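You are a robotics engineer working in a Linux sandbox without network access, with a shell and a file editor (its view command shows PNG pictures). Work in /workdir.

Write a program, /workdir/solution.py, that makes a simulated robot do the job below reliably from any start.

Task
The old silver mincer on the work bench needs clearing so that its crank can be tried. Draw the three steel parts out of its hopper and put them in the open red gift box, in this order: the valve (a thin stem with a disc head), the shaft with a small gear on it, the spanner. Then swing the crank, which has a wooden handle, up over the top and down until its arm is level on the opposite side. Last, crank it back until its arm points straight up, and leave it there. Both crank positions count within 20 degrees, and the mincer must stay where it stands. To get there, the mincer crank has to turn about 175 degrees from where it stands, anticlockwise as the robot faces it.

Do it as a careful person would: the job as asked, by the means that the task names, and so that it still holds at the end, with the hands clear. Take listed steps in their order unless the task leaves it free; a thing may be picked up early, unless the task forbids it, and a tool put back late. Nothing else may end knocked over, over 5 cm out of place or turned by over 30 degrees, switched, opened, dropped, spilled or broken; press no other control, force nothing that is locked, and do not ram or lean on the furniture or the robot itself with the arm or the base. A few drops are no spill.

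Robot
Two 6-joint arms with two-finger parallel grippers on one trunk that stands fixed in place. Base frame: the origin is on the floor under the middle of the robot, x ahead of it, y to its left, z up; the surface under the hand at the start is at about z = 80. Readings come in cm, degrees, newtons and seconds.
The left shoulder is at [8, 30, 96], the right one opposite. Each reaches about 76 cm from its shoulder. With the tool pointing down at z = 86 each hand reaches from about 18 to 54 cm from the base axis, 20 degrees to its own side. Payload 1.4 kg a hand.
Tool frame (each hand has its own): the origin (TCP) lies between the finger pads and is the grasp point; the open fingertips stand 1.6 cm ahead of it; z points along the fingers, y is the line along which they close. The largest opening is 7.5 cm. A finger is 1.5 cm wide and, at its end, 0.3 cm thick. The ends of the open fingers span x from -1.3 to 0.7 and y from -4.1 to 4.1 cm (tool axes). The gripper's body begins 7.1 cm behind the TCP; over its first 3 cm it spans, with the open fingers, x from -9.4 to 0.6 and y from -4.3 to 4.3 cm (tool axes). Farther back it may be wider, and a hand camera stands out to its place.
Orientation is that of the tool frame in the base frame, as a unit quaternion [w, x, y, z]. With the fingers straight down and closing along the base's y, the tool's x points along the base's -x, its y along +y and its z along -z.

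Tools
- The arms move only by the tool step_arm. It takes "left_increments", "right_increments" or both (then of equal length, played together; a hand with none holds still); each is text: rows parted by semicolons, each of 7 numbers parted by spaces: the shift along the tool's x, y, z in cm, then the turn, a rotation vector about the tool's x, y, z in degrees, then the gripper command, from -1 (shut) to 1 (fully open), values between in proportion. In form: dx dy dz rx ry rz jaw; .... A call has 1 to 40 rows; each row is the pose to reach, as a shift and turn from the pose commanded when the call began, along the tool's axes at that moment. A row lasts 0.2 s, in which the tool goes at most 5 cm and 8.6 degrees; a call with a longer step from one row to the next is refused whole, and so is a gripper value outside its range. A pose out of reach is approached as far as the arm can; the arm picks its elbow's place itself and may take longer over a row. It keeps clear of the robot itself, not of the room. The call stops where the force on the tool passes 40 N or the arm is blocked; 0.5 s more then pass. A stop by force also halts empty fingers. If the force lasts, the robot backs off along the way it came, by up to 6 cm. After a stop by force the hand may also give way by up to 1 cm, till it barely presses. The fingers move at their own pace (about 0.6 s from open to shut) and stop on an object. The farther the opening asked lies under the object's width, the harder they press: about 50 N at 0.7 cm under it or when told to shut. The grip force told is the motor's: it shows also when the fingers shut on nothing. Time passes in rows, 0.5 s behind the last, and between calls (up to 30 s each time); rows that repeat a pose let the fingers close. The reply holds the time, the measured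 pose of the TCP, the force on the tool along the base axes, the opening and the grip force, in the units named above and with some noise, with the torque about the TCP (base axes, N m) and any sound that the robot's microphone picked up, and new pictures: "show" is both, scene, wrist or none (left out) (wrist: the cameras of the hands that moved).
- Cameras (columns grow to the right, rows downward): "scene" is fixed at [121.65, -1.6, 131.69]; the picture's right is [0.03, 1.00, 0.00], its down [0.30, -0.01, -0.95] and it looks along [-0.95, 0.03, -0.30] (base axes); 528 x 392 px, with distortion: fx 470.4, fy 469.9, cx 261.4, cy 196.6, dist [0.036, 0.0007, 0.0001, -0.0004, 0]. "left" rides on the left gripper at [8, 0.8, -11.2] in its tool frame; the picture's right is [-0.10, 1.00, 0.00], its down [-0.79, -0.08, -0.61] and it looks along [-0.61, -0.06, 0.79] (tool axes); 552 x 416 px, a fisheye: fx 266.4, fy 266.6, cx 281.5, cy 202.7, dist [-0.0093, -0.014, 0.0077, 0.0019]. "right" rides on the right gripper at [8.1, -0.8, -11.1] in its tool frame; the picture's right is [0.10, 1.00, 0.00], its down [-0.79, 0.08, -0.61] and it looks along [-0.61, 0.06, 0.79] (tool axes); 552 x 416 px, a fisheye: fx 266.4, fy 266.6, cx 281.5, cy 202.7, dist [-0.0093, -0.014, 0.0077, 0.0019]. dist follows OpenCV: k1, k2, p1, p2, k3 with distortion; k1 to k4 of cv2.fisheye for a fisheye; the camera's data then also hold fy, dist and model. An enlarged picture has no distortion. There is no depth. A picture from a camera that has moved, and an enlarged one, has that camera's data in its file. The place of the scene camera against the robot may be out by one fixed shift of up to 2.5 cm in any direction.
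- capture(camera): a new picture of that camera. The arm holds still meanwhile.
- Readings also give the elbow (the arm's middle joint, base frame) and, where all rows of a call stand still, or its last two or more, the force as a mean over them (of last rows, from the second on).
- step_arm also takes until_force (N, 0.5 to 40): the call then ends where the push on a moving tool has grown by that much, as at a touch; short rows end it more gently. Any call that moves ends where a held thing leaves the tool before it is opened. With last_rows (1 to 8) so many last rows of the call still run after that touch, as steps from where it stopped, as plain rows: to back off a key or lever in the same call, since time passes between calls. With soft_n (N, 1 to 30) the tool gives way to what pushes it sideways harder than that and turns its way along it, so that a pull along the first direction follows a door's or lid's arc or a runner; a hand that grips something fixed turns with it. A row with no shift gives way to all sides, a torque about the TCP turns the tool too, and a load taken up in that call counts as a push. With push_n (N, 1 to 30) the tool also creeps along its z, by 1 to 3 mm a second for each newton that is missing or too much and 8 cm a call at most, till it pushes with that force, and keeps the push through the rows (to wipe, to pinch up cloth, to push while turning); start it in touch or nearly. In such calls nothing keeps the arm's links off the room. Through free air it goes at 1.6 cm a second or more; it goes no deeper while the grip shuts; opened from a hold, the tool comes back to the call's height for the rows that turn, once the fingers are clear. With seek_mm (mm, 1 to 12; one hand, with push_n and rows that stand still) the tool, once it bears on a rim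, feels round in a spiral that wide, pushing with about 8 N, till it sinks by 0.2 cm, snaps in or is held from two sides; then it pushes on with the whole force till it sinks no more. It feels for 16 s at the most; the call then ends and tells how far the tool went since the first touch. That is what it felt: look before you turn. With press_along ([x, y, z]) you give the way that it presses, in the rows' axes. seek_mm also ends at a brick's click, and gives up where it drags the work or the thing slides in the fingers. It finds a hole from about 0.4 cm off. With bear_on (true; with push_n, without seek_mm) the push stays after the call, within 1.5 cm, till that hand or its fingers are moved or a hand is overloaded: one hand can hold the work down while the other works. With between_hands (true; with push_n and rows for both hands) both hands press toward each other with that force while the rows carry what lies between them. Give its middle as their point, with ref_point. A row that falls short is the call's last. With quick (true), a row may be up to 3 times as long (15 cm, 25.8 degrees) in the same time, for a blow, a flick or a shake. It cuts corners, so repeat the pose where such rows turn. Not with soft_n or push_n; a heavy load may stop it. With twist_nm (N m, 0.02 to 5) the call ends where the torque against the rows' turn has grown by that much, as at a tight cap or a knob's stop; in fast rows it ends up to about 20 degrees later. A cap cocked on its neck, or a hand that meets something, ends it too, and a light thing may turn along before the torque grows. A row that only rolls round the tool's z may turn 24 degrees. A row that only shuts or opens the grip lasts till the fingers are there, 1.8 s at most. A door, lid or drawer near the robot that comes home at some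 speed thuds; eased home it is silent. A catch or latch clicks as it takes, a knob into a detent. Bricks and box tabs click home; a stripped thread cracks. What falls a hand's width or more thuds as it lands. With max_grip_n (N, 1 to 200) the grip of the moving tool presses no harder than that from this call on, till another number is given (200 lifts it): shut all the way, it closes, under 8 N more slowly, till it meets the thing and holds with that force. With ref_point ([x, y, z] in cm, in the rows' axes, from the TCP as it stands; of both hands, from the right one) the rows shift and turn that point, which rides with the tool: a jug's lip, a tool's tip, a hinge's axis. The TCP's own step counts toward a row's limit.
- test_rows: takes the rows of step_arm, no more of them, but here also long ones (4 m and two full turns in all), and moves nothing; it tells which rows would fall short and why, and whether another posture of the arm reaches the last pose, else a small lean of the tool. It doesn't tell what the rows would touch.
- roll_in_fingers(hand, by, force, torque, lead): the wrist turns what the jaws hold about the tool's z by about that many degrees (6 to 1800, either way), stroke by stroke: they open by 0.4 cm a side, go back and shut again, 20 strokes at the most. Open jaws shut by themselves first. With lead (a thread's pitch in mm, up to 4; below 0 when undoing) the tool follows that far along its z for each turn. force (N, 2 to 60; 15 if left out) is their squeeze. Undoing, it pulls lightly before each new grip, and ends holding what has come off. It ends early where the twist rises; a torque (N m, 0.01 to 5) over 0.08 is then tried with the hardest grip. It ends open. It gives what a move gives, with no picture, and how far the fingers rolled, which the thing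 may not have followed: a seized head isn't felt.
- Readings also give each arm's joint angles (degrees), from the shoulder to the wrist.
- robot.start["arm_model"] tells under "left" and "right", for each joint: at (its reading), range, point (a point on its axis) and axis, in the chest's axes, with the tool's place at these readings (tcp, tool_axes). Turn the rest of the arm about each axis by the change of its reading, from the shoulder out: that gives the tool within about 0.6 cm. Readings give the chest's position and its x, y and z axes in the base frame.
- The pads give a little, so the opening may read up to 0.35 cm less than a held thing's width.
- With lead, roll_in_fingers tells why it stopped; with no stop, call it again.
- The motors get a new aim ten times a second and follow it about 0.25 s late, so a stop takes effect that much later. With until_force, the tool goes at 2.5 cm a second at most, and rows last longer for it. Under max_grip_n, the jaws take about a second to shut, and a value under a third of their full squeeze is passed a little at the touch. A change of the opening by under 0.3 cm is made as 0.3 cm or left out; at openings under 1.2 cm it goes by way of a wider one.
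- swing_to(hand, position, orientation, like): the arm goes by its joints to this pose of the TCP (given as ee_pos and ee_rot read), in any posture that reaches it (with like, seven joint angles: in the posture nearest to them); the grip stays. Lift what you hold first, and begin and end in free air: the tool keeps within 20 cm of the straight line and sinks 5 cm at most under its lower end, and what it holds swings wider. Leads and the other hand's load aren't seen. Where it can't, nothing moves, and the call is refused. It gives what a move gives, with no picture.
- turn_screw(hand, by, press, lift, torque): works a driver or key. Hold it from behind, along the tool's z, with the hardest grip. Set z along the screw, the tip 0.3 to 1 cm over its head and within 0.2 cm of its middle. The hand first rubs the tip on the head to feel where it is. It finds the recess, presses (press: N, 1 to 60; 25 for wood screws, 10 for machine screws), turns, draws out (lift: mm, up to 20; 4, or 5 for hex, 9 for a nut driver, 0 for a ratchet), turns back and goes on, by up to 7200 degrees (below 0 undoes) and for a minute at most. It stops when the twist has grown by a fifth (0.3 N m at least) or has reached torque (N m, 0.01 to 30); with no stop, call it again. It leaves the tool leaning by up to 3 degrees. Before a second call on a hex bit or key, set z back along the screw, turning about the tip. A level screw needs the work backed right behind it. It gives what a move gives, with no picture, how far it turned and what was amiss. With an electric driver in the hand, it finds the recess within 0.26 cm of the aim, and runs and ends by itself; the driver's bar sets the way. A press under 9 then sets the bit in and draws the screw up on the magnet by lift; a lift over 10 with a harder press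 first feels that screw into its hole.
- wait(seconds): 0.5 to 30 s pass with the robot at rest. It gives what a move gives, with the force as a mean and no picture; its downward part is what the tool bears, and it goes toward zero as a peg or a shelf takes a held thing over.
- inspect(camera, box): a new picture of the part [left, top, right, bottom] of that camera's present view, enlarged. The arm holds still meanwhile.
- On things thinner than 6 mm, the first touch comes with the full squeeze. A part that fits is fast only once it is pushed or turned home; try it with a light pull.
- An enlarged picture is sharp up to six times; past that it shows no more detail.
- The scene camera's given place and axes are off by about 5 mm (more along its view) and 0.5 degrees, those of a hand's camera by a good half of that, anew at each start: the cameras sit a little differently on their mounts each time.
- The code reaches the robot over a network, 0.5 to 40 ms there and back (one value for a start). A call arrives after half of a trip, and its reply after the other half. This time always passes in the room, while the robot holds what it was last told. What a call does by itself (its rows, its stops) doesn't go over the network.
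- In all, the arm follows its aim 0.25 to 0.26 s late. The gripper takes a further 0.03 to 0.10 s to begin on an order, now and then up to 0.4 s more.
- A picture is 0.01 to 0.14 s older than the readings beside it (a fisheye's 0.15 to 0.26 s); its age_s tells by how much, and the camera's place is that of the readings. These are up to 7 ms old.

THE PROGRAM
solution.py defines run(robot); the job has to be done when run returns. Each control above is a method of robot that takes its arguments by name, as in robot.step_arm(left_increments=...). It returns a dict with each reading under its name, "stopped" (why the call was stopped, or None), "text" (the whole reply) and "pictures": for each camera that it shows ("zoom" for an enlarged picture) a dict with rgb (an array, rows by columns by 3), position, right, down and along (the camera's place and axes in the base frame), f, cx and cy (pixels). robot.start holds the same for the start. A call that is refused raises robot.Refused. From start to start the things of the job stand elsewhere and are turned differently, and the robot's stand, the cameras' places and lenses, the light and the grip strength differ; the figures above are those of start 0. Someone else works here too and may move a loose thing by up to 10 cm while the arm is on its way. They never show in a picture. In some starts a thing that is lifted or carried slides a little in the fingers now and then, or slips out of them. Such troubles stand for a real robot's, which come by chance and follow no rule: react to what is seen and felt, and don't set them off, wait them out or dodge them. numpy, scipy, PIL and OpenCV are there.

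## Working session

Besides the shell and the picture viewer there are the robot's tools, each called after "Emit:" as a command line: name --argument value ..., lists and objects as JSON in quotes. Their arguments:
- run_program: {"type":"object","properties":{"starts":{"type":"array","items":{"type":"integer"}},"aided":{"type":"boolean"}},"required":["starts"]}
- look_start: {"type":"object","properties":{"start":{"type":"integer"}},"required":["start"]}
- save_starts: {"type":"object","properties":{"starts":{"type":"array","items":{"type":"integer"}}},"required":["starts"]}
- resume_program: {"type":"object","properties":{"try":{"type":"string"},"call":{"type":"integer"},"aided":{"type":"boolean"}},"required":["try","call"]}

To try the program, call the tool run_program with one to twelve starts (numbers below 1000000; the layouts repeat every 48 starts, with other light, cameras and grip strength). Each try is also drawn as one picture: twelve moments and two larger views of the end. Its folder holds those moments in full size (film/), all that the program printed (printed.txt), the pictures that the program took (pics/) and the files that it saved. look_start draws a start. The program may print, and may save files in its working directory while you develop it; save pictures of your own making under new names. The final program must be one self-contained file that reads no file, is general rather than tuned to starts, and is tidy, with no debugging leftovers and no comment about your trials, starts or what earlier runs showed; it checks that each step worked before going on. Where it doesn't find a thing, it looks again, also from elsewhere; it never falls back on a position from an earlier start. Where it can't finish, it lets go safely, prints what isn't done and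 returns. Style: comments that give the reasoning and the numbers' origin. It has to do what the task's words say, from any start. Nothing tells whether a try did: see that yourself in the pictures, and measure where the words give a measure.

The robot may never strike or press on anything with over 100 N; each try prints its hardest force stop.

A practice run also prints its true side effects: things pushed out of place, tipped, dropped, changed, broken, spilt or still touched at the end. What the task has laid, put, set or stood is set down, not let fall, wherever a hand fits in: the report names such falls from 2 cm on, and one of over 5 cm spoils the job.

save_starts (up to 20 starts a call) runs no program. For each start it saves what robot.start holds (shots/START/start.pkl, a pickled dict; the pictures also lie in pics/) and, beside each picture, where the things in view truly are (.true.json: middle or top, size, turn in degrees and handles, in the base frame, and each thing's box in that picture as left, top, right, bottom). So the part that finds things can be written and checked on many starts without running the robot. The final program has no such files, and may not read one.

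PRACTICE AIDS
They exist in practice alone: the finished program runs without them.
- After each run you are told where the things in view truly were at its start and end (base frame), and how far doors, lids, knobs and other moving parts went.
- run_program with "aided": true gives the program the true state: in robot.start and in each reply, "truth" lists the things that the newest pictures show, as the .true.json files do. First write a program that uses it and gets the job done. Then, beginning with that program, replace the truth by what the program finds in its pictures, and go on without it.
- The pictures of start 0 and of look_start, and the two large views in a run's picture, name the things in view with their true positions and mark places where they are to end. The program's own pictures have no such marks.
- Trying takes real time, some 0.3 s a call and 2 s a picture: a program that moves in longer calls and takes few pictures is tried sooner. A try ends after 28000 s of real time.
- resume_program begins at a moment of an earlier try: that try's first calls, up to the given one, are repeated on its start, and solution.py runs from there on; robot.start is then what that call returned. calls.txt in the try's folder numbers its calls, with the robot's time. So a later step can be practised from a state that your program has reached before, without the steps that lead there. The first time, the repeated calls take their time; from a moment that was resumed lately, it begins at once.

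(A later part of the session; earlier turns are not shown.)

```bash
cd /workdir && ls && ls src dev runs && wc -l src/* && cat dev/mk.sh dev/r1.py && cat src/a_geometry.py
```

```text
dev
pics
runs
shots
solution.py
src
start0
dev:
arm.py
ba.py
base.py
build.sh
e1.py
e2.py
e3.py
e4.py
e5.py
fs.py
grid.py
handerr.pkl
lib.py
m.png
m2.png
mk.sh
model.py
model2.py
mont.py
par.pkl
r1.py
rect.py
scenes0.png
scenes1.png
scenes2.png
shift.pkl
show.py
t1.py
t2.py
t3.py
t4.py
t5.py
t6.py
t7.py
t8.py
tri.py
u1.py
u2.py
u3.py
vis.py

runs:
002_start1
005_start0
006_start18
006_start27
006_start42
006_start43
006_start45
006_start6
007_start16
007_start22
007_start3
008_start16
009_start16
009_start22
010_start2
011_start2

src:
a_geometry.py
b_vision.py
c_things.py
d_arms.py
e_plan.py
f_job.py
z_debug.py
  151 src/a_geometry.py
  170 src/b_vision.py
  106 src/c_things.py
  249 src/d_arms.py
  121 src/e_plan.py
  255 src/f_job.py
   51 src/z_debug.py
 1103 total
#!/bin/bash
cd /workdir; cat src/[a-y]_*.py src/z_debug.py "$@" > solution.py
def run(robot):
    job=Job(robot)
    try:
        for arm in (job.left,job.right): arm.move(shifted(arm.pose,[-2,0,12]))
        job.find_mincer(); job.find_box(); job.see_mincer(job.right,job.right.look())
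        log(job.belief.state)
        for part in PARTS:
            job.draw(part)
            job.hand_over(part,right_hold(part.waist_at,26))
            job.lay(part)
            log(job.belief.state)
        job.turn_crank()
    except Exception: log(traceback.format_exc()); print(traceback.format_exc()[-300:])
import cv2
import numpy as np
from numpy.linalg import inv, norm
from scipy.spatial import ConvexHull
from scipy.spatial.transform import Rotation

# ------------------------------------------------------------------ geometry
# Lengths are in cm and angles in degrees; a pose is a 4 x 4 matrix.

X, Y, Z = np.eye(3)


def unit(v):
    return v / (norm(v, axis=-1, keepdims=True) + 1e-12)


def rot(axis, degrees):
    return Rotation.from_rotvec(unit(axis) * np.radians(degrees)).as_matrix()


def turn_of(R):
    """The rotation vector of R, in degrees."""
    return np.degrees(Rotation.from_matrix(R).as_rotvec())


def pose(position=(0, 0, 0), R=np.eye(3)):
    T = np.eye(4)
    T[:3, :3], T[:3, 3] = R, position
    return T


def apply(T, points):
    return np.asarray(points, float) @ T[:3, :3].T + T[:3, 3]


def shifted(T, by):
    return pose(by) @ T


def backed(T, distance):
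    """The tool pose T, drawn back along its fingers."""
    return T @ pose([0, 0, -distance])


def nudged(T, d, centre):
    """T turned by the rotation vector d[3:] (radians) about centre and shifted by d[:3]."""
    R = Rotation.from_rotvec(d[3:]).as_matrix()
    return pose(centre + d[:3] - R @ centre, R) @ T


def nudge_between(A, B, centre):
    """The nudge about centre that takes A to B."""
    E = B @ inv(A)
    return np.r_[apply(E, centre) - centre, np.radians(turn_of(E[:3, :3]))]


def spread(shift, turn, centre, pivot=None, axes=np.eye(3)):
    """Covariance of a nudge about centre, from standard deviations along and about axes through pivot."""
    lever = np.zeros(3) if pivot is None else centre - pivot
    A = np.block([[axes, np.cross(axes.T, lever).T], [np.zeros((3, 3)), axes]])
    return A @ np.diag(np.r_[shift * np.ones(3), np.radians(turn) * np.ones(3)] ** 2) @ A.T


def line(A, B, step, turn=6.0):
    """Poses on the straight way from A to B, without A."""
    by = turn_of(A[:3, :3].T @ B[:3, :3])
    shift = B[:3, 3] - A[:3, 3]
    n = int(max(1, np.ceil(norm(shift) / step), np.ceil(norm(by) / turn)))
    return [pose(A[:3, 3] + shift * k / n, A[:3, :3] @ rot(by, norm(by) * k / n)) for k in range(1, n + 1)]


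def pointing(heading, tilt, roll=0):
    """Tool axes with the fingers tilted up from straight down (90 is level) toward a heading."""
    return rot(Z, heading) @ rot(Y, -tilt) @ np.diag([-1.0, 1.0, -1.0]) @ rot(Z, roll)


def lathe(profile, sides=12):
    """Corners of a body of revolution about z, from (z, radius) pairs."""
    angles = np.arange(sides) * 2 * np.pi / sides
    grow = 2 / (1 + np.cos(np.pi / sides))  # so that the polygon is as wide as the circle on average
    return np.array([[grow * r * np.cos(a), grow * r * np.sin(a), z] for z, r in profile for a in angles])


def plate(outline, thickness):
    """Corners of a plate in the yz plane, from (z, y) pairs."""
    return np.array([[x, y, z] for z, y in outline for x in (-thickness / 2, thickness / 2)])


def block(low, high):
    return np.array([[x, y, z] for x in (low[0], high[0]) for y in (low[1], high[1]) for z in (low[2], high[2])])


def placed(T, pieces):
    return [apply(T, piece) for piece in pieces]


class Shape:
    """A union of convex pieces, each given by its corners."""

    def __init__(self, pieces):
        self.pieces = pieces
        self.corners = np.vstack(pieces)
        self.faces, edges = [], []
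        for corners in pieces:
            hull = ConvexHull(corners)
            planes = hull.equations
            self.faces.append(planes[np.unique(planes.round(4), axis=0, return_index=True)[1]])
            for i, (triangle, neighbours) in enumerate(zip(hull.simplices, hull.neighbors)):
                for k, j in enumerate(neighbours):
                    if j > i and planes[i, :3] @ planes[j, :3] < 0.99999:
                        a, b = np.delete(triangle, k)
                        edges.append([corners[a], corners[b], planes[i, :3], planes[j, :3]])
        self.edges = np.array(edges)  # two ends and the normals of the two faces

    def first_hit(self, eye, rays):
        """How far each ray from eye goes until it meets the shape."""
        nearest = np.full(len(rays), np.inf)
        for planes in self.faces:
            slope = rays @ planes[:, :3].T
            t = -(planes[:, :3] @ eye + planes[:, 3]) / np.where(np.abs(slope) < 1e-9, 1e-9, slope)
            enter, leave = np.where(slope < 0, t, 0).max(1), np.where(slope >= 0, t, np.inf).min(1)
            nearest = np.where(enter < leave, np.minimum(nearest, enter), nearest)
        return nearest

    def distance(self, points):
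        """A lower bound of each point's distance from the shape, negative inside."""
        return np.min([(points @ planes[:, :3].T + planes[:, 3]).max(-1) for planes in self.faces], axis=0)

    def wire(self, step):
        """Points along all edges, about step apart."""
        points = np.vstack([np.linspace(a, b, 2 + int(norm(b - a) / step)) for a, b, _, _ in self.edges])
        return points[np.unique((2 * points / step).round(), axis=0, return_index=True)[1]]

    def outline(self, eye, step):
        """Points on the pieces' outlines as seen from eye, step radians apart, and their directions."""
        a, b, n1, n2 = self.edges.transpose(1, 0, 2)
        rim = ((eye - a) * n1).sum(1) * ((eye - a) * n2).sum(1) < 0
        a, b, outward = a[rim], b[rim], (n1 + n2)[rim]
        lengths = norm(unit(b - eye) - unit(a - eye), axis=1)
        ends = np.cumsum(lengths)
        at = np.arange(step / 2, ends[-1], step)
        i = np.searchsorted(ends, at)
        points = b[i] + (a - b)[i] * ((ends[i] - at) / lengths[i])[:, None]
        along = unit((b - a)[i])
        aside = unit(np.cross(along, points - eye))
        aside *= np.sign((aside * outward[i]).sum(1))[:, None]
        # An outline shows only where the eye sees past it, which also drops the seams between pieces.
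        free = self.first_hit(eye, unit(points + 0.05 * aside - eye)) > norm(points - eye, axis=1) + 0.4
        return points[free], along[free]
```

```bash
cd /workdir && cat src/b_vision.py src/c_things.py
```

```text
# -------------------------------------------------------------------- vision
# Bare steel takes the colour of whatever it mirrors, so things are found by their outlines: a shape's
# outline is laid over the picture's edges and moved until the two agree.

BINS = 12  # edge directions, 15 degrees apart


class View:
    """A picture with its camera; correction moves the camera from where it is read to where it is."""

    def __init__(self, picture, correction=np.eye(4)):
        axes = np.array([picture["right"], picture["down"], picture["along"]], float).T
        self.pose = correction @ pose(picture["position"], Rotation.from_matrix(axes).as_matrix())
        self.rgb = picture["rgb"]
        self.focal = np.array([picture["f"], picture.get("fy", picture["f"])])
        self.centre = np.array([picture["cx"], picture["cy"]])
        self.fisheye = picture.get("model") == "fisheye"
        terms = picture.get("dist", [0, 0])[:4 if self.fisheye else 2]
        self.distortion = np.r_[terms[::-1], 1]  # a polynomial in the squared radius
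        self.maps = {}

    @property
    def eye(self):
        return self.pose[:3, 3]

    def project(self, points):
        local = (points - self.eye) @ self.pose[:3, :3]
        off, depth = norm(local[..., :2], axis=-1, keepdims=True) + 1e-9, local[..., 2:]
        r = np.arctan2(off, depth) if self.fisheye else off / np.maximum(depth, 0.01)
        r = r * np.polyval(self.distortion, np.minimum(r * r, 2))
        return self.centre + self.focal * local[..., :2] / off * r

    def rays(self, pixels):
        flat = (np.asarray(pixels, float) - self.centre) / self.focal
        r = off = norm(flat, axis=-1, keepdims=True) + 1e-9
        for _ in range(6):
            r = off / np.polyval(self.distortion, r * r)
        angle = r if self.fisheye else np.arctan(r)
        return np.concatenate([flat / off * np.sin(angle), np.cos(angle)], -1) @ self.pose[:3, :3].T

    def on_level(self, pixels, height):
        """Where the pixels' rays meet a level plane; rays that don't go down end far away."""
        rays = self.rays(pixels)
        return self.eye + rays * (height - self.eye[2]) / np.minimum(rays[..., 2:], -1e-3)

    def shows(self, pixels):
        return ((pixels > 2) & (pixels < np.array(self.rgb.shape[1::-1]) - 3)).all(-1)

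    def read(self, image, pixels, *layer):
        """The image's values at the pixels, zero outside."""
        column, row = np.moveaxis(np.rint(pixels).astype(int), -1, 0)
        height, width = self.rgb.shape[:2]
        return image[(*layer, row.clip(0, height - 1), column.clip(0, width - 1))] * self.shows(pixels)

    def thin_edges(self):
        """Edge strength from 0 to 1 for each direction, whatever the light and the grain."""
        image = blurred(np.log(self.rgb.astype(np.float32) + 25), 0.9)
        grey = image.mean(2, keepdims=True)
        image = grey + 2 * (image - grey)  # colour steps count double, as shadows make none
        gx, gy = cv2.Sobel(image, -1, 1, 0) / 8, cv2.Sobel(image, -1, 0, 1) / 8
        xx, yy, xy = (blurred(product.mean(2), 0.6) for product in (gx * gx, gy * gy, gx * gy))
        slope, angle = np.sqrt(np.hypot(xx - yy, 2 * xy)), np.arctan2(2 * xy, xx - yy) / 2
        rows, columns = np.indices(slope.shape, dtype=np.float32)
        before, after = (cv2.remap(slope, columns + k * np.cos(angle), rows + k * np.sin(angle), cv2.INTER_LINEAR)
                         for k in (-1, 1))
        grain = max(0.008, 2 * np.median(slope))
        strength = slope ** 2 / (slope ** 2 + grain ** 2 + 0.5 * blurred(slope ** 2, 4))
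        strength *= (slope >= before) & (slope > after)
        return np.float32([strength * np.maximum(np.cos(2 * (angle - k * np.pi / BINS)), 0) ** 4
                           for k in range(BINS)])

    def edges(self, blur=0.7):
        """The edges, widened by blur pixels. Wide ones lose their local mean, so that clutter earns nothing."""
        if not self.maps:
            self.maps[0] = self.thin_edges()
        if blur not in self.maps:
            layers = [np.minimum(blurred(layer, blur) * blur * np.sqrt(2 * np.pi), 1) for layer in self.maps[0]]
            if blur > 1:
                layers = [layer - 0.7 * blurred(layer, 4 * blur) for layer in layers]
            self.maps[blur] = np.float32(layers)
        return self.maps[blur]

    def clear_of(self, points, screens):
        """Which points no screen, a (shape, pose) pair, hides."""
        clear = np.ones(len(points), bool)
        for shape, T in screens:
            eye, local = apply(inv(T), self.eye), apply(inv(T), points)
            clear &= shape.first_hit(eye, unit(local - eye)) > norm(local - eye, axis=1)
        return clear


def blurred(image, sigma):
    return cv2.GaussianBlur(image, (0, 0), sigma)


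class Match:
    """A shape's outline in a view, at the pose guess nudged by d about centre."""

    def __init__(self, view, shape, guess, centre, screens, d):
        self.view, self.shape, self.guess, self.centre, self.screens, self.d = view, shape, guess, centre, screens, d
        self.points = self.along = self.covariance = self.quality = self.score = self.count = None

    @property
    def pose(self):
        return nudged(self.guess, self.d, self.centre)

    def sample(self, spacing):
        T = self.pose
        points, along = self.shape.outline(apply(inv(T), self.view.eye), spacing / self.view.focal[0])
        clear = self.view.clear_of(apply(T, points), self.screens)
        self.points, self.along = points[clear], along[clear]

    def trace(self):
        """The outline's points in the room and in the picture, their normals and those normals' bins."""
        T = self.pose
        points = apply(T, self.points)
        pixels = self.view.project(points)
        normals = unit(self.view.project(apply(T, self.points + 0.01 * self.along)) - pixels)[:, ::-1] * [1, -1]
        bins = np.rint(np.arctan2(normals[:, 1], normals[:, 0]) / np.pi * BINS).astype(int) % BINS
        return points, pixels, normals, bins

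    def across(self, steps):
        """The edge strength on short lines across the outline."""
        _, pixels, normals, bins = self.trace()
        return self.view.read(self.view.edges(), pixels[:, None] + steps[:, None] * normals[:, None], bins[:, None])

    def refine(self, prior, reaches):
        """Gauss-Newton steps that draw each point to the edges within some pixels' reach of it."""
        self.sample(4)
        for reach in reaches:
            points, pixels, normals, _ = self.trace()
            slide = np.stack([((self.view.project(points + 0.01 * axis) - pixels) * normals).sum(1) / 0.01
                              for axis in np.eye(3)], 1)
            J = np.hstack([slide, np.cross(points - self.centre - self.d[:3], slide)])
            step = 0.5 if reach < 2 else 1
            steps = np.arange(-np.ceil(3 * reach), np.ceil(3 * reach) + 0.1, step)
            pull = self.across(steps) ** 2 * np.exp(-steps ** 2 / (2 * reach ** 2)) * step
            total = pull.sum(1)
            weighted = J.T * total / (total + 0.15) / (4 + reach ** 2)  # a clear edge is good to 2 px
            self.covariance = inv(weighted @ J + prior)
            # The window shortens every offset by about a quarter, which the 1.3 makes up for.
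            self.d = self.d + self.covariance @ (1.3 * weighted @ (pull @ steps / (total + 1e-9)) - prior @ self.d)
        found = self.across(np.array([-1.0, 0, 1])).max(1).sum()
        self.count = self.view.shows(self.trace()[1]).sum()
        self.quality = found / max(self.count, 1)
        self.score = found - 0.15 * self.count - self.d @ prior @ self.d / 2  # clutter alone gives 0.15 a point


def fit(view, shape, guess, centre, doubt, screens=(), draws=4000, finalists=8):
    """The best Match near guess; doubt is the covariance of the nudge about centre."""
    prior, blur = inv(doubt), 4 if view.focal[0] < 500 else 7
    rough = Match(view, shape, guess, centre, screens, np.zeros(6))
    rough.sample(7)
    points, _, _, bins = rough.trace()
    nudges = np.random.default_rng(0).multivariate_normal(np.zeros(6), 1.4 * doubt, draws)
    scores = np.concatenate([
        view.read(view.edges(blur), view.project(points + d[..., :3] + np.cross(d[..., 3:], points - centre)),
                  bins).sum(1) for d in np.array_split(nudges[:, None], 1 + draws // 500)])
    scores -= ((nudges @ prior) * nudges).sum(1) / 2
    spots, chosen = view.project(centre + nudges[:, :3]), []
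    for i in np.argsort(-scores)[:400]:  # no more than four finalists to a spot, so that rivals get their turn
        if len(chosen) < finalists and sum(norm(spots[i] - spots[j]) < 2 * blur for j in chosen) < 4:
            chosen.append(i)
    matches = [Match(view, shape, guess, centre, screens, nudges[i]) for i in chosen]
    for match in matches:
        match.refine(prior, [blur] * 3 + [0.7 * blur] * 3)
        match.refine(prior, [2.5, 2.5, 2, 2, 1.5, 1.5, 1.2, 1.2])
    return max(matches, key=lambda match: match.score)


# -------------------------------------------------------------------- things
# All sizes were measured in enlarged pictures of the things, to about 0.5 mm.

BENCH = 80.0  # height of the bench's top


class Part:
    """A steel part. Its z runs from its middle to the head that stands out of the hopper, its x away
    from the robot through the spanner's flat side."""

    def __init__(self, name, pieces, middle, lean, socket, head, waist, rests_at):
        self.name, self.shape = name, Shape(pieces)
        # The sockets stand in a row that is turned 25 degrees to the mincer, and lean along that row.
        self.seat = pose(middle, rot(Z, -25) @ rot(X, -lean))
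        self.socket = socket  # z of the socket's mouth; what is below it can't be seen in the hopper
        self.bare = [np.maximum(piece, [-np.inf, -np.inf, socket]) for piece in pieces]
        self.head_at, self.head_width = head  # where the left hand holds it, and how wide it is there
        self.waist_at, self.waist_width = waist  # the same for the right hand
        self.rests_at = rests_at  # how high its middle is when it lies on something flat


def spanner_pieces():
    jaw = [(3.33, 0.6), (3.33, 1.17), (4.2, 1.12), (4.9, 0.82), (4.9, 0.6)]
    handle, neck = [(-4.9, 0.44), (1.54, 0.44)], [(1.54, 0.44), (2.69, 1.12), (3.33, 1.17)]
    mirrored = [[(z, -y) for z, y in outline] for outline in (handle, neck, jaw)]
    return [plate(outline, 0.4) for outline in (handle + mirrored[0], neck + mirrored[1], jaw, mirrored[2])]


# The spanner stands close before the valve's stem, so the valve is taken by the rim of its disc: the pads
# begin 0.6 cm below the grasp point, which leaves 0.55 cm both to the rim and to the spanner's jaw.
VALVE = Part("valve", [lathe([(-5.4, 0.27), (3.7, 0.27)]), lathe([(3.7, 0.27), (4.4, 0.45)]),
                       lathe([(4.4, 0.45), (4.87, 0.79)]), lathe([(4.87, 0.79), (5.1, 1.7), (5.4, 1.7)], 20)],
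             middle=(8.1, 0.2, 7.1), lean=27, socket=-2.9, head=(5.05, 3.4), waist=(0.0, 0.54), rests_at=1.0)
SHAFT = Part("shaft", [lathe([(-5.65, 0.45), (-1.65, 0.45)]), lathe([(-1.65, 0.6), (1.3, 0.6)]),
                       lathe([(-0.71, 1.18), (1.03, 1.18)], 16), lathe([(1.3, 0.36), (4.56, 0.36)]),
                       lathe([(4.56, 0.44), (5.65, 0.44)])],
             middle=(4.6, -3.3, 7.3), lean=-14.6, socket=-2.9, head=(3.4, 0.8), waist=(-0.3, 2.36), rests_at=1.15)
SPANNER = Part("spanner", spanner_pieces(),
               middle=(6.85, 0.15, 6.8), lean=9, socket=-2.3, head=(3.3, 2.34), waist=(-0.7, 0.4), rests_at=0.2)
PARTS = [VALVE, SHAFT, SPANNER]

# The mincer's frame lies at the crank's pivot, with x along the crank's axis, away from the robot.
PIVOT_HEIGHT = 10.7
HOPPER_TOP = np.array([6.0, -1.0, 6.0])  # the middle of the hopper's mouth and of the parts in it
ALONG_X = pose(R=rot(Y, 90))


def hopper_pieces():
    """The hopper's wall in 24 staves, from its oval, slightly tilted mouth down to the barrel."""
    angles = np.linspace(0, 2 * np.pi, 25)
    circle = np.stack([np.cos(angles), np.sin(angles), 0 * angles], 1)
    mouth = pose([5.84, -0.42, 4.71], rot(Y, -4.1) @ rot(X, -1.6) @ rot(Z, -28.6))
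    throat = pose([5.74, -0.54, 1.0], rot(Z, -28.6))
    rings = np.stack([apply(T, circle * [a - wall, b - wall, 0])
                      for T, a, b in ((mouth, 3.7, 4.81), (throat, 2.94, 3.9)) for wall in (0, 0.3)], 1)
    return [rings[i:i + 2].reshape(-1, 3) for i in range(24)]


BODY = hopper_pieces() + placed(ALONG_X, [lathe(profile, 16) for profile in (
    [(-0.72, 1.39), (0.47, 1.39)], [(0.5, 1.06), (1.45, 1.06)],  # hub and neck
    [(1.45, 1.68), (2.2, 2.32), (3.5, 2.89), (10.5, 2.9)], [(10.55, 3.41), (13.15, 3.41)])])  # barrel and ring

# The crank's angle counts from level on the robot's right, up over the top (90) to level on its left (180).
CRANK_RADIUS = 17.28
CRANK_AT_REST = 5.7
HANDLE_TIP = -9.17
HANDLE_WIDTH = 2.34
CRANK = placed(pose([0, -CRANK_RADIUS, 0]) @ ALONG_X, [
    lathe([(HANDLE_TIP, 0.7), (-8, 1.09), (-6.5, 1.17), (-5, 1.17), (-3, 1.01), (-1.42, 0.81)], 16),
    lathe([(-1.42, 1.14), (-0.64, 1.14)], 16)]) + [
    np.vstack([block((-0.29, 0, -1.03), (0.11, 0, 1.03)),
               block((-1.17, -CRANK_RADIUS, -0.49), (-0.77, -CRANK_RADIUS, 0.49))])]


def crank_turn(angle):
    return pose(R=rot(X, -angle))


def mincer_shape(parts, angle):
    """The mincer with those parts in it and the crank at that angle, or without it for None."""
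    crank = [] if angle is None else placed(crank_turn(angle), CRANK)
    return Shape(BODY + crank + [piece for part in parts for piece in placed(part.seat, part.bare)])


# The gift box's frame lies on the bench under its middle.
BOX_HALF, BOX_WALL, BOX_HEIGHT, BOX_FLOOR = 6.55, 0.25, 9.7, 0.7
BOX = Shape([block((BOX_HALF - BOX_WALL, -BOX_HALF, 0), (BOX_HALF, BOX_HALF, BOX_HEIGHT)) @ rot(Z, turn).T
             for turn in (0, 90, 180, 270)])

# A finger is a wedge with one flat side at x = 0.58; its sections are (z, x of the slanting side, thickness).
FINGER = [(1.4, -0.53, 0.27), (0.5, -1.34, 0.37), (-1.5, -2.95, 0.76), (-4.2, -5.2, 1.9),
          (-4.8, -9.4, 2.7), (-6.3, -9.4, 2.7)]
PALM = [block((-9.4, -4.3, -9), (0.6, 4.3, -6.3)), lathe([(-17, 3), (-9, 3)], 8) - 4.41 * X]
CAMERA = [block((-1.5, -1.3, -12.8), (8, 1.3, -11.8)), block((7.2, -2, -14.1), (10.6, 2, -10.7))]


def finger_pieces(opening, sections=FINGER, margin=0.0):
    rings = [block((x - margin, opening / 2 - margin, z + margin), (0.58 + margin, opening / 2 + t + margin, z))
             for z, x, t in sections]
    return [np.vstack(pair) * [1, side, 1] for side in (1, -1) for pair in zip(rings, rings[1:])]


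def hand_shape(opening):
    return Shape(finger_pieces(opening) + PALM + CAMERA)
```

```bash
cd /workdir && cat src/d_arms.py src/e_plan.py
```

```text
# ---------------------------------------------------------------------- arms
# Links and limits are those of robot.start["arm_model"], the limits drawn in by 2 degrees.

UPPER_ARM, FOREARM, WRIST = 26.39, 25.23, 7.4
WRIST_TO_TCP = np.array([4.41, 0, 16.62])
ZEROS = np.array([0, 90, 13.76, 76.29, 0, 0])  # the joints' readings with the arm stretched out level
LOWEST, HIGHEST = np.array([-148, -88, 2, -88, -88, -118]), np.array([148, 118, 175, 88, 88, 118])


class Trouble(Exception):
    """A step can't be done."""


def solve_joints(base, T):
    """Joint angles for one or many tool poses, and by how many cm the arm could stretch farther."""
    R = T[..., :3, :3]
    wrist = T[..., :3, 3] - R @ WRIST_TO_TCP - base
    heading = np.arctan2(wrist[..., 1], wrist[..., 0])
    ahead = np.stack([np.cos(heading), np.sin(heading), 0 * heading], -1)
    x_side, y_side, z_side = ((R[..., k] * np.cross(Z, ahead)).sum(-1) for k in range(3))
    tilt = np.arctan2((R[..., 2] * ahead).sum(-1), -R[..., 2, 2])
    out = np.hypot(wrist[..., 0], wrist[..., 1]) - 2 - WRIST * np.sin(tilt)
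    up = wrist[..., 2] + WRIST * np.cos(tilt)
    span = np.hypot(out, up)
    bend = np.arccos(((span ** 2 - UPPER_ARM ** 2 - FOREARM ** 2) / (2 * UPPER_ARM * FOREARM)).clip(-1, 1))
    rise = np.arctan2(up, out) + np.arctan2(FOREARM * np.sin(bend), UPPER_ARM + FOREARM * np.cos(bend))
    angles = [heading, -rise, bend, rise - bend - tilt, np.arcsin(z_side.clip(-1, 1)), np.arctan2(x_side, y_side)]
    return np.degrees(np.stack(angles, -1)) + ZEROS, UPPER_ARM + FOREARM - span


def tool_pose(base, joints):
    heading, drop, bend, nod, side, roll = joints - ZEROS
    tilt = -drop - bend - nod
    reach = rot(Y, drop) @ X * UPPER_ARM + rot(Y, drop + bend) @ X * FOREARM - rot(Y, -tilt) @ Z * WRIST
    R = rot(Z, heading) @ rot(Y, -tilt) @ rot(X, side) @ pointing(0, 0, roll)
    return pose(base + rot(Z, heading) @ (2 * X + reach) + R @ WRIST_TO_TCP, R)


class Belief:
    """A Kalman filter over everything that the pictures tell about, in named groups of numbers.

    The hands lie up to 2 cm and 6 degrees from their readings. One constant offset for each joint explains
    that to about 0.2 cm and 0.7 degrees; the rest, the play, holds only near one posture. Every sight of a
    known shape tells something about both."""

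    PLAY = 0.5  # degrees in each joint

    def __init__(self):
        sizes = {"left": 6, "right": 6, "left play": 6, "right play": 6,  # joint offsets
                 "mincer": 4, "box": 4,  # x, y, z, heading
                 "crank": 1, "part": 6}  # its angle; shift and turn of the part in hand or about to be taken
        ends = np.cumsum(list(sizes.values()))
        self.slots = {name: slice(end - size, end) for (name, size), end in zip(sizes.items(), ends)}
        self.state, self.covariance = np.zeros(ends[-1]), np.zeros((ends[-1], ends[-1]))
        for side in ("left", "right"):
            self.reset(side, 0, [0.7, 2.2, 2.5, 3, 1.8, 3])
            self.reset(side + " play", 0, self.PLAY)

    def __getitem__(self, name):
        return self.state[self.slots[name]]

    def scale(self, name, factor):
        slot = self.slots[name]
        self.state[slot] *= factor
        self.covariance[slot] *= factor
        self.covariance[:, slot] *= factor

    def loosen(self, name, deviations):
        slot = self.slots[name]
        self.covariance[slot, slot] += np.diag(np.square(deviations) * np.ones(len(self[name])))

    def reset(self, name, values, deviations):
        self.scale(name, 0)
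        self.state[self.slots[name]] = values
        self.loosen(name, deviations)

    def travel(self, side, degrees):
        """What was learnt about an arm's play fades over some 40 degrees of its joints' travel."""
        kept = np.exp(-degrees / 40)
        self.scale(side + " play", kept)
        self.loosen(side + " play", self.PLAY * np.sqrt(1 - kept ** 2))

    def standing(self, name):
        return pose(self[name][:3], rot(Z, self[name][3]))

    def stand(self, name, T, height, shift, turn):
        self.reset(name, [*T[:2, 3], height, turn_of(T[:3, :3])[2]], [shift, shift, 0.2, turn])

    def effect(self, place, centre):
        """How each number of the state nudges the pose that the function place gives."""
        before, columns = place(), []
        for i in range(len(self.state)):
            self.state[i] += 0.01
            columns.append(nudge_between(before, place(), centre) / 0.01)
            self.state[i] -= 0.01
        return np.array(columns).T

    def learn(self, J, doubt, match):
        gain = self.covariance @ J.T @ inv(doubt)
        self.state += gain @ match.d
        self.covariance -= gain @ (doubt - match.covariance) @ gain.T


class Arm:
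    """One arm, steered in true poses: its readings corrected by the belief."""

    def __init__(self, robot, side, belief):
        self.robot, self.side, self.belief = robot, side, belief
        self.base = np.array([6, 30 if side == "left" else -30, 96])
        self.reply = self.reading = self.joints = self.width = None
        self.note(robot.start)
        self.opening = 7.5
        self.aim = self.joints  # the joint angles last commanded
        self.way = np.zeros(6)  # the direction in which each joint last turned
        self.sag = np.zeros(6)  # how far each joint gives under the load
        self.lens = View(robot.start["pictures"][side], inv(self.reading))  # the camera in the tool's frame
        self.mount = np.eye(4)
        self.calibrate_camera(robot.start["pictures"][side])

    def note(self, reply):
        w, x, y, z = reply[self.side + "_ee_rot"]
        self.reading = pose(reply[self.side + "_ee_pos"], Rotation.from_quat([x, y, z, w]).as_matrix())
        self.reply, self.joints = reply, solve_joints(self.base, self.reading)[0]
        self.width = reply[self.side + "_width"]

    @property
    def offsets(self):
        return self.belief[self.side] + self.belief[self.side + " play"]

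    @property
    def pose(self):
        return tool_pose(self.base, self.joints + self.offsets)

    def slack(self, T):
        """How well poses are in reach, in cm of stretch or 8 degrees to a joint's limit; below 0 they aren't."""
        joints, spare = solve_joints(self.base, np.asarray(T))
        joints = joints - self.offsets
        return np.minimum(spare, np.minimum(joints - LOWEST, HIGHEST - joints).min(-1) / 8)

    @staticmethod
    def friction(joints):
        """By how many degrees each joint stops short of its aim; the shoulder's grows with its load."""
        drop, bend = np.radians(joints - ZEROS)[1:3]
        out = UPPER_ARM * np.cos(drop) + FOREARM * np.cos(drop + bend)
        return np.array([0.17, max(0.3, 0.019 * out), 0.55, 0.5, 0.33, 0.25])

    def send(self, aims, **options):
        """Commands joint angles row by row. Tells whether that went without a stop."""
        before, poses = self.joints, [tool_pose(self.base, self.aim)]
        for aim in aims:
            poses += line(poses[-1], tool_pose(self.base, aim), 4.8, 8.3)  # a row may go 5 cm and 8.6 degrees
        for first in range(0, len(poses) - 1, 40):
            rows = [inv(poses[first]) @ T for T in poses[first + 1:first + 41]]
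            text = ";".join(" ".join("%.4f" % value for value in (*T[:3, 3], *turn_of(T[:3, :3]),
                                                                  self.opening / 3.75 - 1)) for T in rows)
            self.note(self.robot.step_arm(**{self.side + "_increments": text}, **options))
            if self.reply["stopped"]:
                break
        self.belief.travel(self.side, norm(self.joints - before))
        self.aim = self.joints if self.reply["stopped"] else aims[-1]
        return not self.reply["stopped"]

    def follow(self, path, **options):
        """Goes through true poses, each joint led by its friction and sag so that it ends where it should."""
        at = start = self.joints
        lead, aims = self.aim - at, []
        for goal in solve_joints(self.base, np.array(path))[0] - self.offsets:
            turning, far = np.abs(goal - at) > 0.1, np.abs(goal - start) > 2
            way = np.where(turning, np.sign(goal - at), self.way)
            # A joint that goes on a little the same way keeps the lead that it has just proved to need.
            # One that turns back a little gets less than its friction, as falling short is easier to mend.
            fresh = self.sag + way * self.friction(goal) * np.where(far, 1, 0.7)
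            lead = np.where(far | (way != self.way), fresh, lead)
            at, self.way = np.where(turning, goal, at), way
            aims.append(at + lead)
            aims[-1][2] = max(aims[-1][2], ZEROS[2] + 3)  # the elbow never goes through its straight place
        if not self.send(aims, **options):
            self.way = np.zeros(6)
            return False
        given = (self.aim - self.joints - self.way * self.friction(self.joints)).clip(-2, 2)
        self.sag += np.where(self.way * (self.joints - start) > 0.3, 0.5 * (given - self.sag), 0)
        return True

    def move(self, goal, step=3.0, within=None, **options):
        """Goes straight to goal, step cm a row, and corrects itself until it is within so many cm."""
        if self.slack(goal) < 0:
            raise Trouble("a pose is out of the %s arm's reach" % self.side)
        path = line(self.pose, goal, step)
        if self.slack(path).min() < 0:  # where the straight way leaves the reach, the joints' own way doesn't
            ends = self.joints + self.offsets, solve_joints(self.base, goal)[0]
            path = [tool_pose(self.base, joints) for joints in np.linspace(*ends, len(path) + 1)[1:]]
        if not self.follow(path, **options):
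            return False
        for _ in range(0 if within is None else 5):
            if norm(self.pose[:3, 3] - goal[:3, 3]) < within:
                break
            if not self.follow([goal], **options):
                return False
        return True

    def grip(self, opening, **options):
        self.opening = min(opening, 7.5)
        self.send([self.aim], **options)

    def holds(self, width):
        """Whether the shut fingers stand at a thing's width; the pads give by up to 0.35 cm."""
        return max(width - 0.6, 0.08) < self.width < width + 0.4

    def calibrate_camera(self, picture):
        """The camera sits some 3 mm and 0.3 degrees from its given place; the fingertips show where."""
        view = View(picture, inv(self.reading))
        roots = Shape([block((-12, -9, -9), (1, 9, -3.6))])
        match = fit(view, Shape(finger_pieces(self.width, FINGER[:4])), np.eye(4), view.eye,
                    spread(0.28, 0.3, view.eye), [(roots, np.eye(4))], draws=2500)
        self.mount = inv(match.pose)
        return match.quality

    def look(self, points=None, margin=1.5):
        """A new picture, enlarged to the given points with a margin in cm."""
        if points is None:
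            picture = self.robot.capture(camera=self.side)["pictures"][self.side]
        else:
            local = apply(inv(self.pose @ self.mount), points)
            pixels = self.lens.project(local)
            rim = margin * self.lens.focal[0] / norm(local.mean(0) - self.lens.eye)
            size = np.array(self.lens.rgb.shape[1::-1])
            low = (pixels.min(0) - rim).clip(0, size - 60)
            high = (pixels.max(0) + rim).clip(low + 60, size)
            picture = self.robot.inspect(camera=self.side, box=[int(v) for v in (*low, *high)])["pictures"]["zoom"]
        return View(picture, self.pose @ self.mount @ inv(self.reading))

    def screen(self):
        """The hand, as it hides things from a camera."""
        return Shape(finger_pieces(self.width, margin=0.12) + PALM), self.pose

    def sight(self, view, shape, place, centre, screens=(), good=0.3, **options):
        """Looks in this hand's view for a shape near the pose that the function place gives, and learns from
        it. Tells whether it was found. centre is a point in the shape's frame, about the middle of what shows."""
        view.pose = self.pose @ self.mount @ self.lens.pose
        centre = apply(place(), centre)
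        J = self.belief.effect(place, centre) - self.belief.effect(lambda: self.pose, centre)
        doubt = J @ self.belief.covariance @ J.T + spread(0.08, 0.5, centre)  # the shapes' own faults
        match = fit(view, shape, place(), centre, doubt, [self.screen(), *screens], **options)
        if match.quality < good or match.count < 40:
            return False
        self.belief.learn(J, doubt, match)
        return True


# ------------------------------------------------------------------ planning

LEFT_AXES = np.array([[0, 0, 1], [0, 1, 0], [-1, 0, 0]], float)  # fingers along a part's x, camera toward its tail
LEAD_ANGLE = 26  # the right hand holds a part with its head this far ahead, so that it lies level in the box


def left_hold(part):
    """The left tool's pose in the part's frame."""
    return pose([0, 0, part.head_at], LEFT_AXES)


def right_hold(at, lead):
    """The right tool's pose in a part's frame: a quarter turn round it from the left's, clear of that hand,
    and with the part's head lead degrees ahead."""
    return pose([0, 0, at], rot(Z, 90) @ LEFT_AXES @ rot(Y, -lead))


def wall_gap(points):
    """Distance from the box's walls of points given in its frame."""
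    aside = np.abs(np.maximum(np.abs(points[..., 0]), np.abs(points[..., 1])) - BOX_HALF + BOX_WALL / 2)
    return np.hypot(np.maximum(aside - BOX_WALL / 2, 0), np.maximum(points[..., 2] - BOX_HEIGHT, 0))


def rod_gap(points, a, b, radius):
    """Distance of points from a round rod that goes from a to b."""
    along = ((points - a) @ (b - a) / ((b - a) @ (b - a))).clip(0, 1)
    return norm(points - a - along[..., None] * (b - a), axis=-1) - radius


def mincer_rods(mincer, angle):
    """The mincer, roughly, as rods: handle, arm, barrel, and hopper with its parts and feet."""
    end = apply(crank_turn(angle), [0, -CRANK_RADIUS, 0])
    rods = [(end + (HANDLE_TIP + 0.8) * X, end - X, 1.2), (end - X, 0 * X, 1.1), (2 * X, 11 * X, 3.5),
            ([6, 0, -8], [7, 0, 9], 5.5)]
    return [(apply(mincer, a), apply(mincer, b), radius) for a, b, radius in rods]


def tool_poses(settings):
    """Poses from rows of x, y, z, heading, tilt, and a lean about the level line of that heading."""
    T = np.tile(np.eye(4), (len(settings), 1, 1))
    T[:, :3, :3] = Rotation.from_euler("ZXY", settings[:, [3, 5, 4]] * [1, 1, -1], degrees=True).as_matrix()
    T[:, :3, :3] = T[:, :3, :3] @ pointing(0, 0)
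    T[:, :3, 3] = settings[:, :3]
    return T


def climb(merit, start, scatter, rounds=7, draws=150):
    """Random search: each round draws settings about the best of the last. Gives the best and its merit."""
    rng = np.random.default_rng(0)
    best = start[None]
    for _ in range(rounds):
        tries = np.vstack([best, best[rng.integers(len(best), size=draws)]
                           + scatter * rng.standard_normal((draws, len(start)))])
        merits = merit(tries)
        best, scatter = tries[np.argsort(-merits)[:8]], 0.75 * scatter
    return best[0], merits.max()


def plan_laying(arm, part, held, box, laid, rods):
    """Tool poses from over the box down to where the part, held at that pose in the tool, lies on its floor.

    A part is only 1.3 cm shorter than the box is wide, the crank may stand over the box, and a far box can
    only be reached with the hand tilted toward its near wall. So the poses with the most room are searched."""
    load = apply(held, part.shape.wire(1.0))
    points = np.float32(np.vstack([hand_shape(part.waist_width + 1.0).wire(1.0), load]))
    rods = [(apply(inv(box), a), apply(inv(box), b), radius) for a, b, radius in rods]
    rods = [rod for rod in rods if rod_gap(10 * Z, *rod) < 20]
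    others = [apply(inv(box) @ T, [-5 * Z, 5 * Z]) for T in laid]

    def survey(settings):
        """For poses in the box's frame: room to all sides, the lowest point's height, slack of the arm."""
        T = tool_poses(settings)
        moved = points @ np.float32(T[:, :3, :3].transpose(0, 2, 1)) + np.float32(T[:, None, :3, 3])
        room = np.min([wall_gap(moved).min(1)] + [rod_gap(moved, *rod).min(1) - 0.3 for rod in rods], axis=0)
        return room, moved[..., 2].min(1), arm.slack(box @ T)

    def at_floor(settings):
        # Room beyond 1.2 cm is worth little. Next come a fall of under 2 cm, an arm that isn't at its
        # end, and fingertips that don't come down on the parts laid before.
        room, lowest, slack = survey(settings)
        T = tool_poses(settings) @ held
        poking = np.abs(T[:, None, :2, 3] + [[-5.5], [5.5]] * T[:, None, :2, 2]).max((1, 2)) - BOX_HALF + 0.8
        fall = T[:, 2, 3] - BOX_FLOOR - part.rests_at
        merit = np.minimum(room, 1.2 + 0.1 * (room - 1.2)) - np.maximum(poking, 0)
        merit -= 0.05 * fall + 0.3 * np.maximum(fall - 1.6, 0) + 3 * np.maximum(fall - 3.5, 0)
        merit -= 3 * np.maximum(BOX_FLOOR + 0.2 - lowest, 0) + 3 * np.maximum(0.3 - slack, 0)
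        merit += 0.05 * np.minimum(slack, 1.5) - 0.002 * np.abs(settings[:, 5])
        return merit + sum(0.1 * np.minimum(rod_gap(settings[:, :3], a, b, 0), 2.5) for a, b in others)

    def way_up(settings):
        """The way out of the box, 1.5 cm a step, and the least room on it."""
        path, least = [settings], []
        while survey(path[-1][None])[1][0] < BOX_HEIGHT + 6:  # the crank's handle ends 4 cm over the rim
            ahead = path[-1] + [0, 0, 1.5, 0, 0, 0]

            def on_way(tries):
                room, _, slack = survey(tries)
                change = norm((tries - ahead) / [1, 1, 1, 7, 7, 7], axis=1)
                return np.minimum(room, 2.2) - 3 * np.maximum(0.3 - slack, 0) - 0.15 * change ** 2 - 9 * (change > 1.6)

            path.append(climb(on_way, ahead, np.array([0.4, 0.4, 0, 3, 3, 3]), 4, 50)[0])
            room, _, slack = survey(np.array([path[-1], (path[-1] + path[-2]) / 2]))
            least.append(room.min() if slack.min() > 0.1 else -1)
        return np.array(path), min(least)

    bearing = np.degrees(np.arctan2(*apply(inv(box), arm.base)[1::-1])) + 180
    ends = []
    for turn in (-75, -45, -15, 15, 45, 75):
        R = pointing(bearing + turn, 26)
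        height = BOX_FLOOR + 0.4 - (points @ R[2]).min()
        start = np.r_[-(R @ held[:3, 3])[:2], height, bearing + turn, 26, 0]
        ends.append(climb(at_floor, start, np.array([1.2, 1.2, 0.6, 10, 6, 8]), 11))
    for settings, merit in sorted(ends, key=lambda end: -end[1]):
        room, _, slack = survey(settings[None])
        if room[0] > 0.25 and slack[0] > 0.1:
            path, least = way_up(settings)
            if least > 0.3:
                return list(box @ tool_poses(path[::-1])), merit + 0.3 * min(least, 1.2)
    raise Trouble("there is no way into the box for the " + part.name)
```

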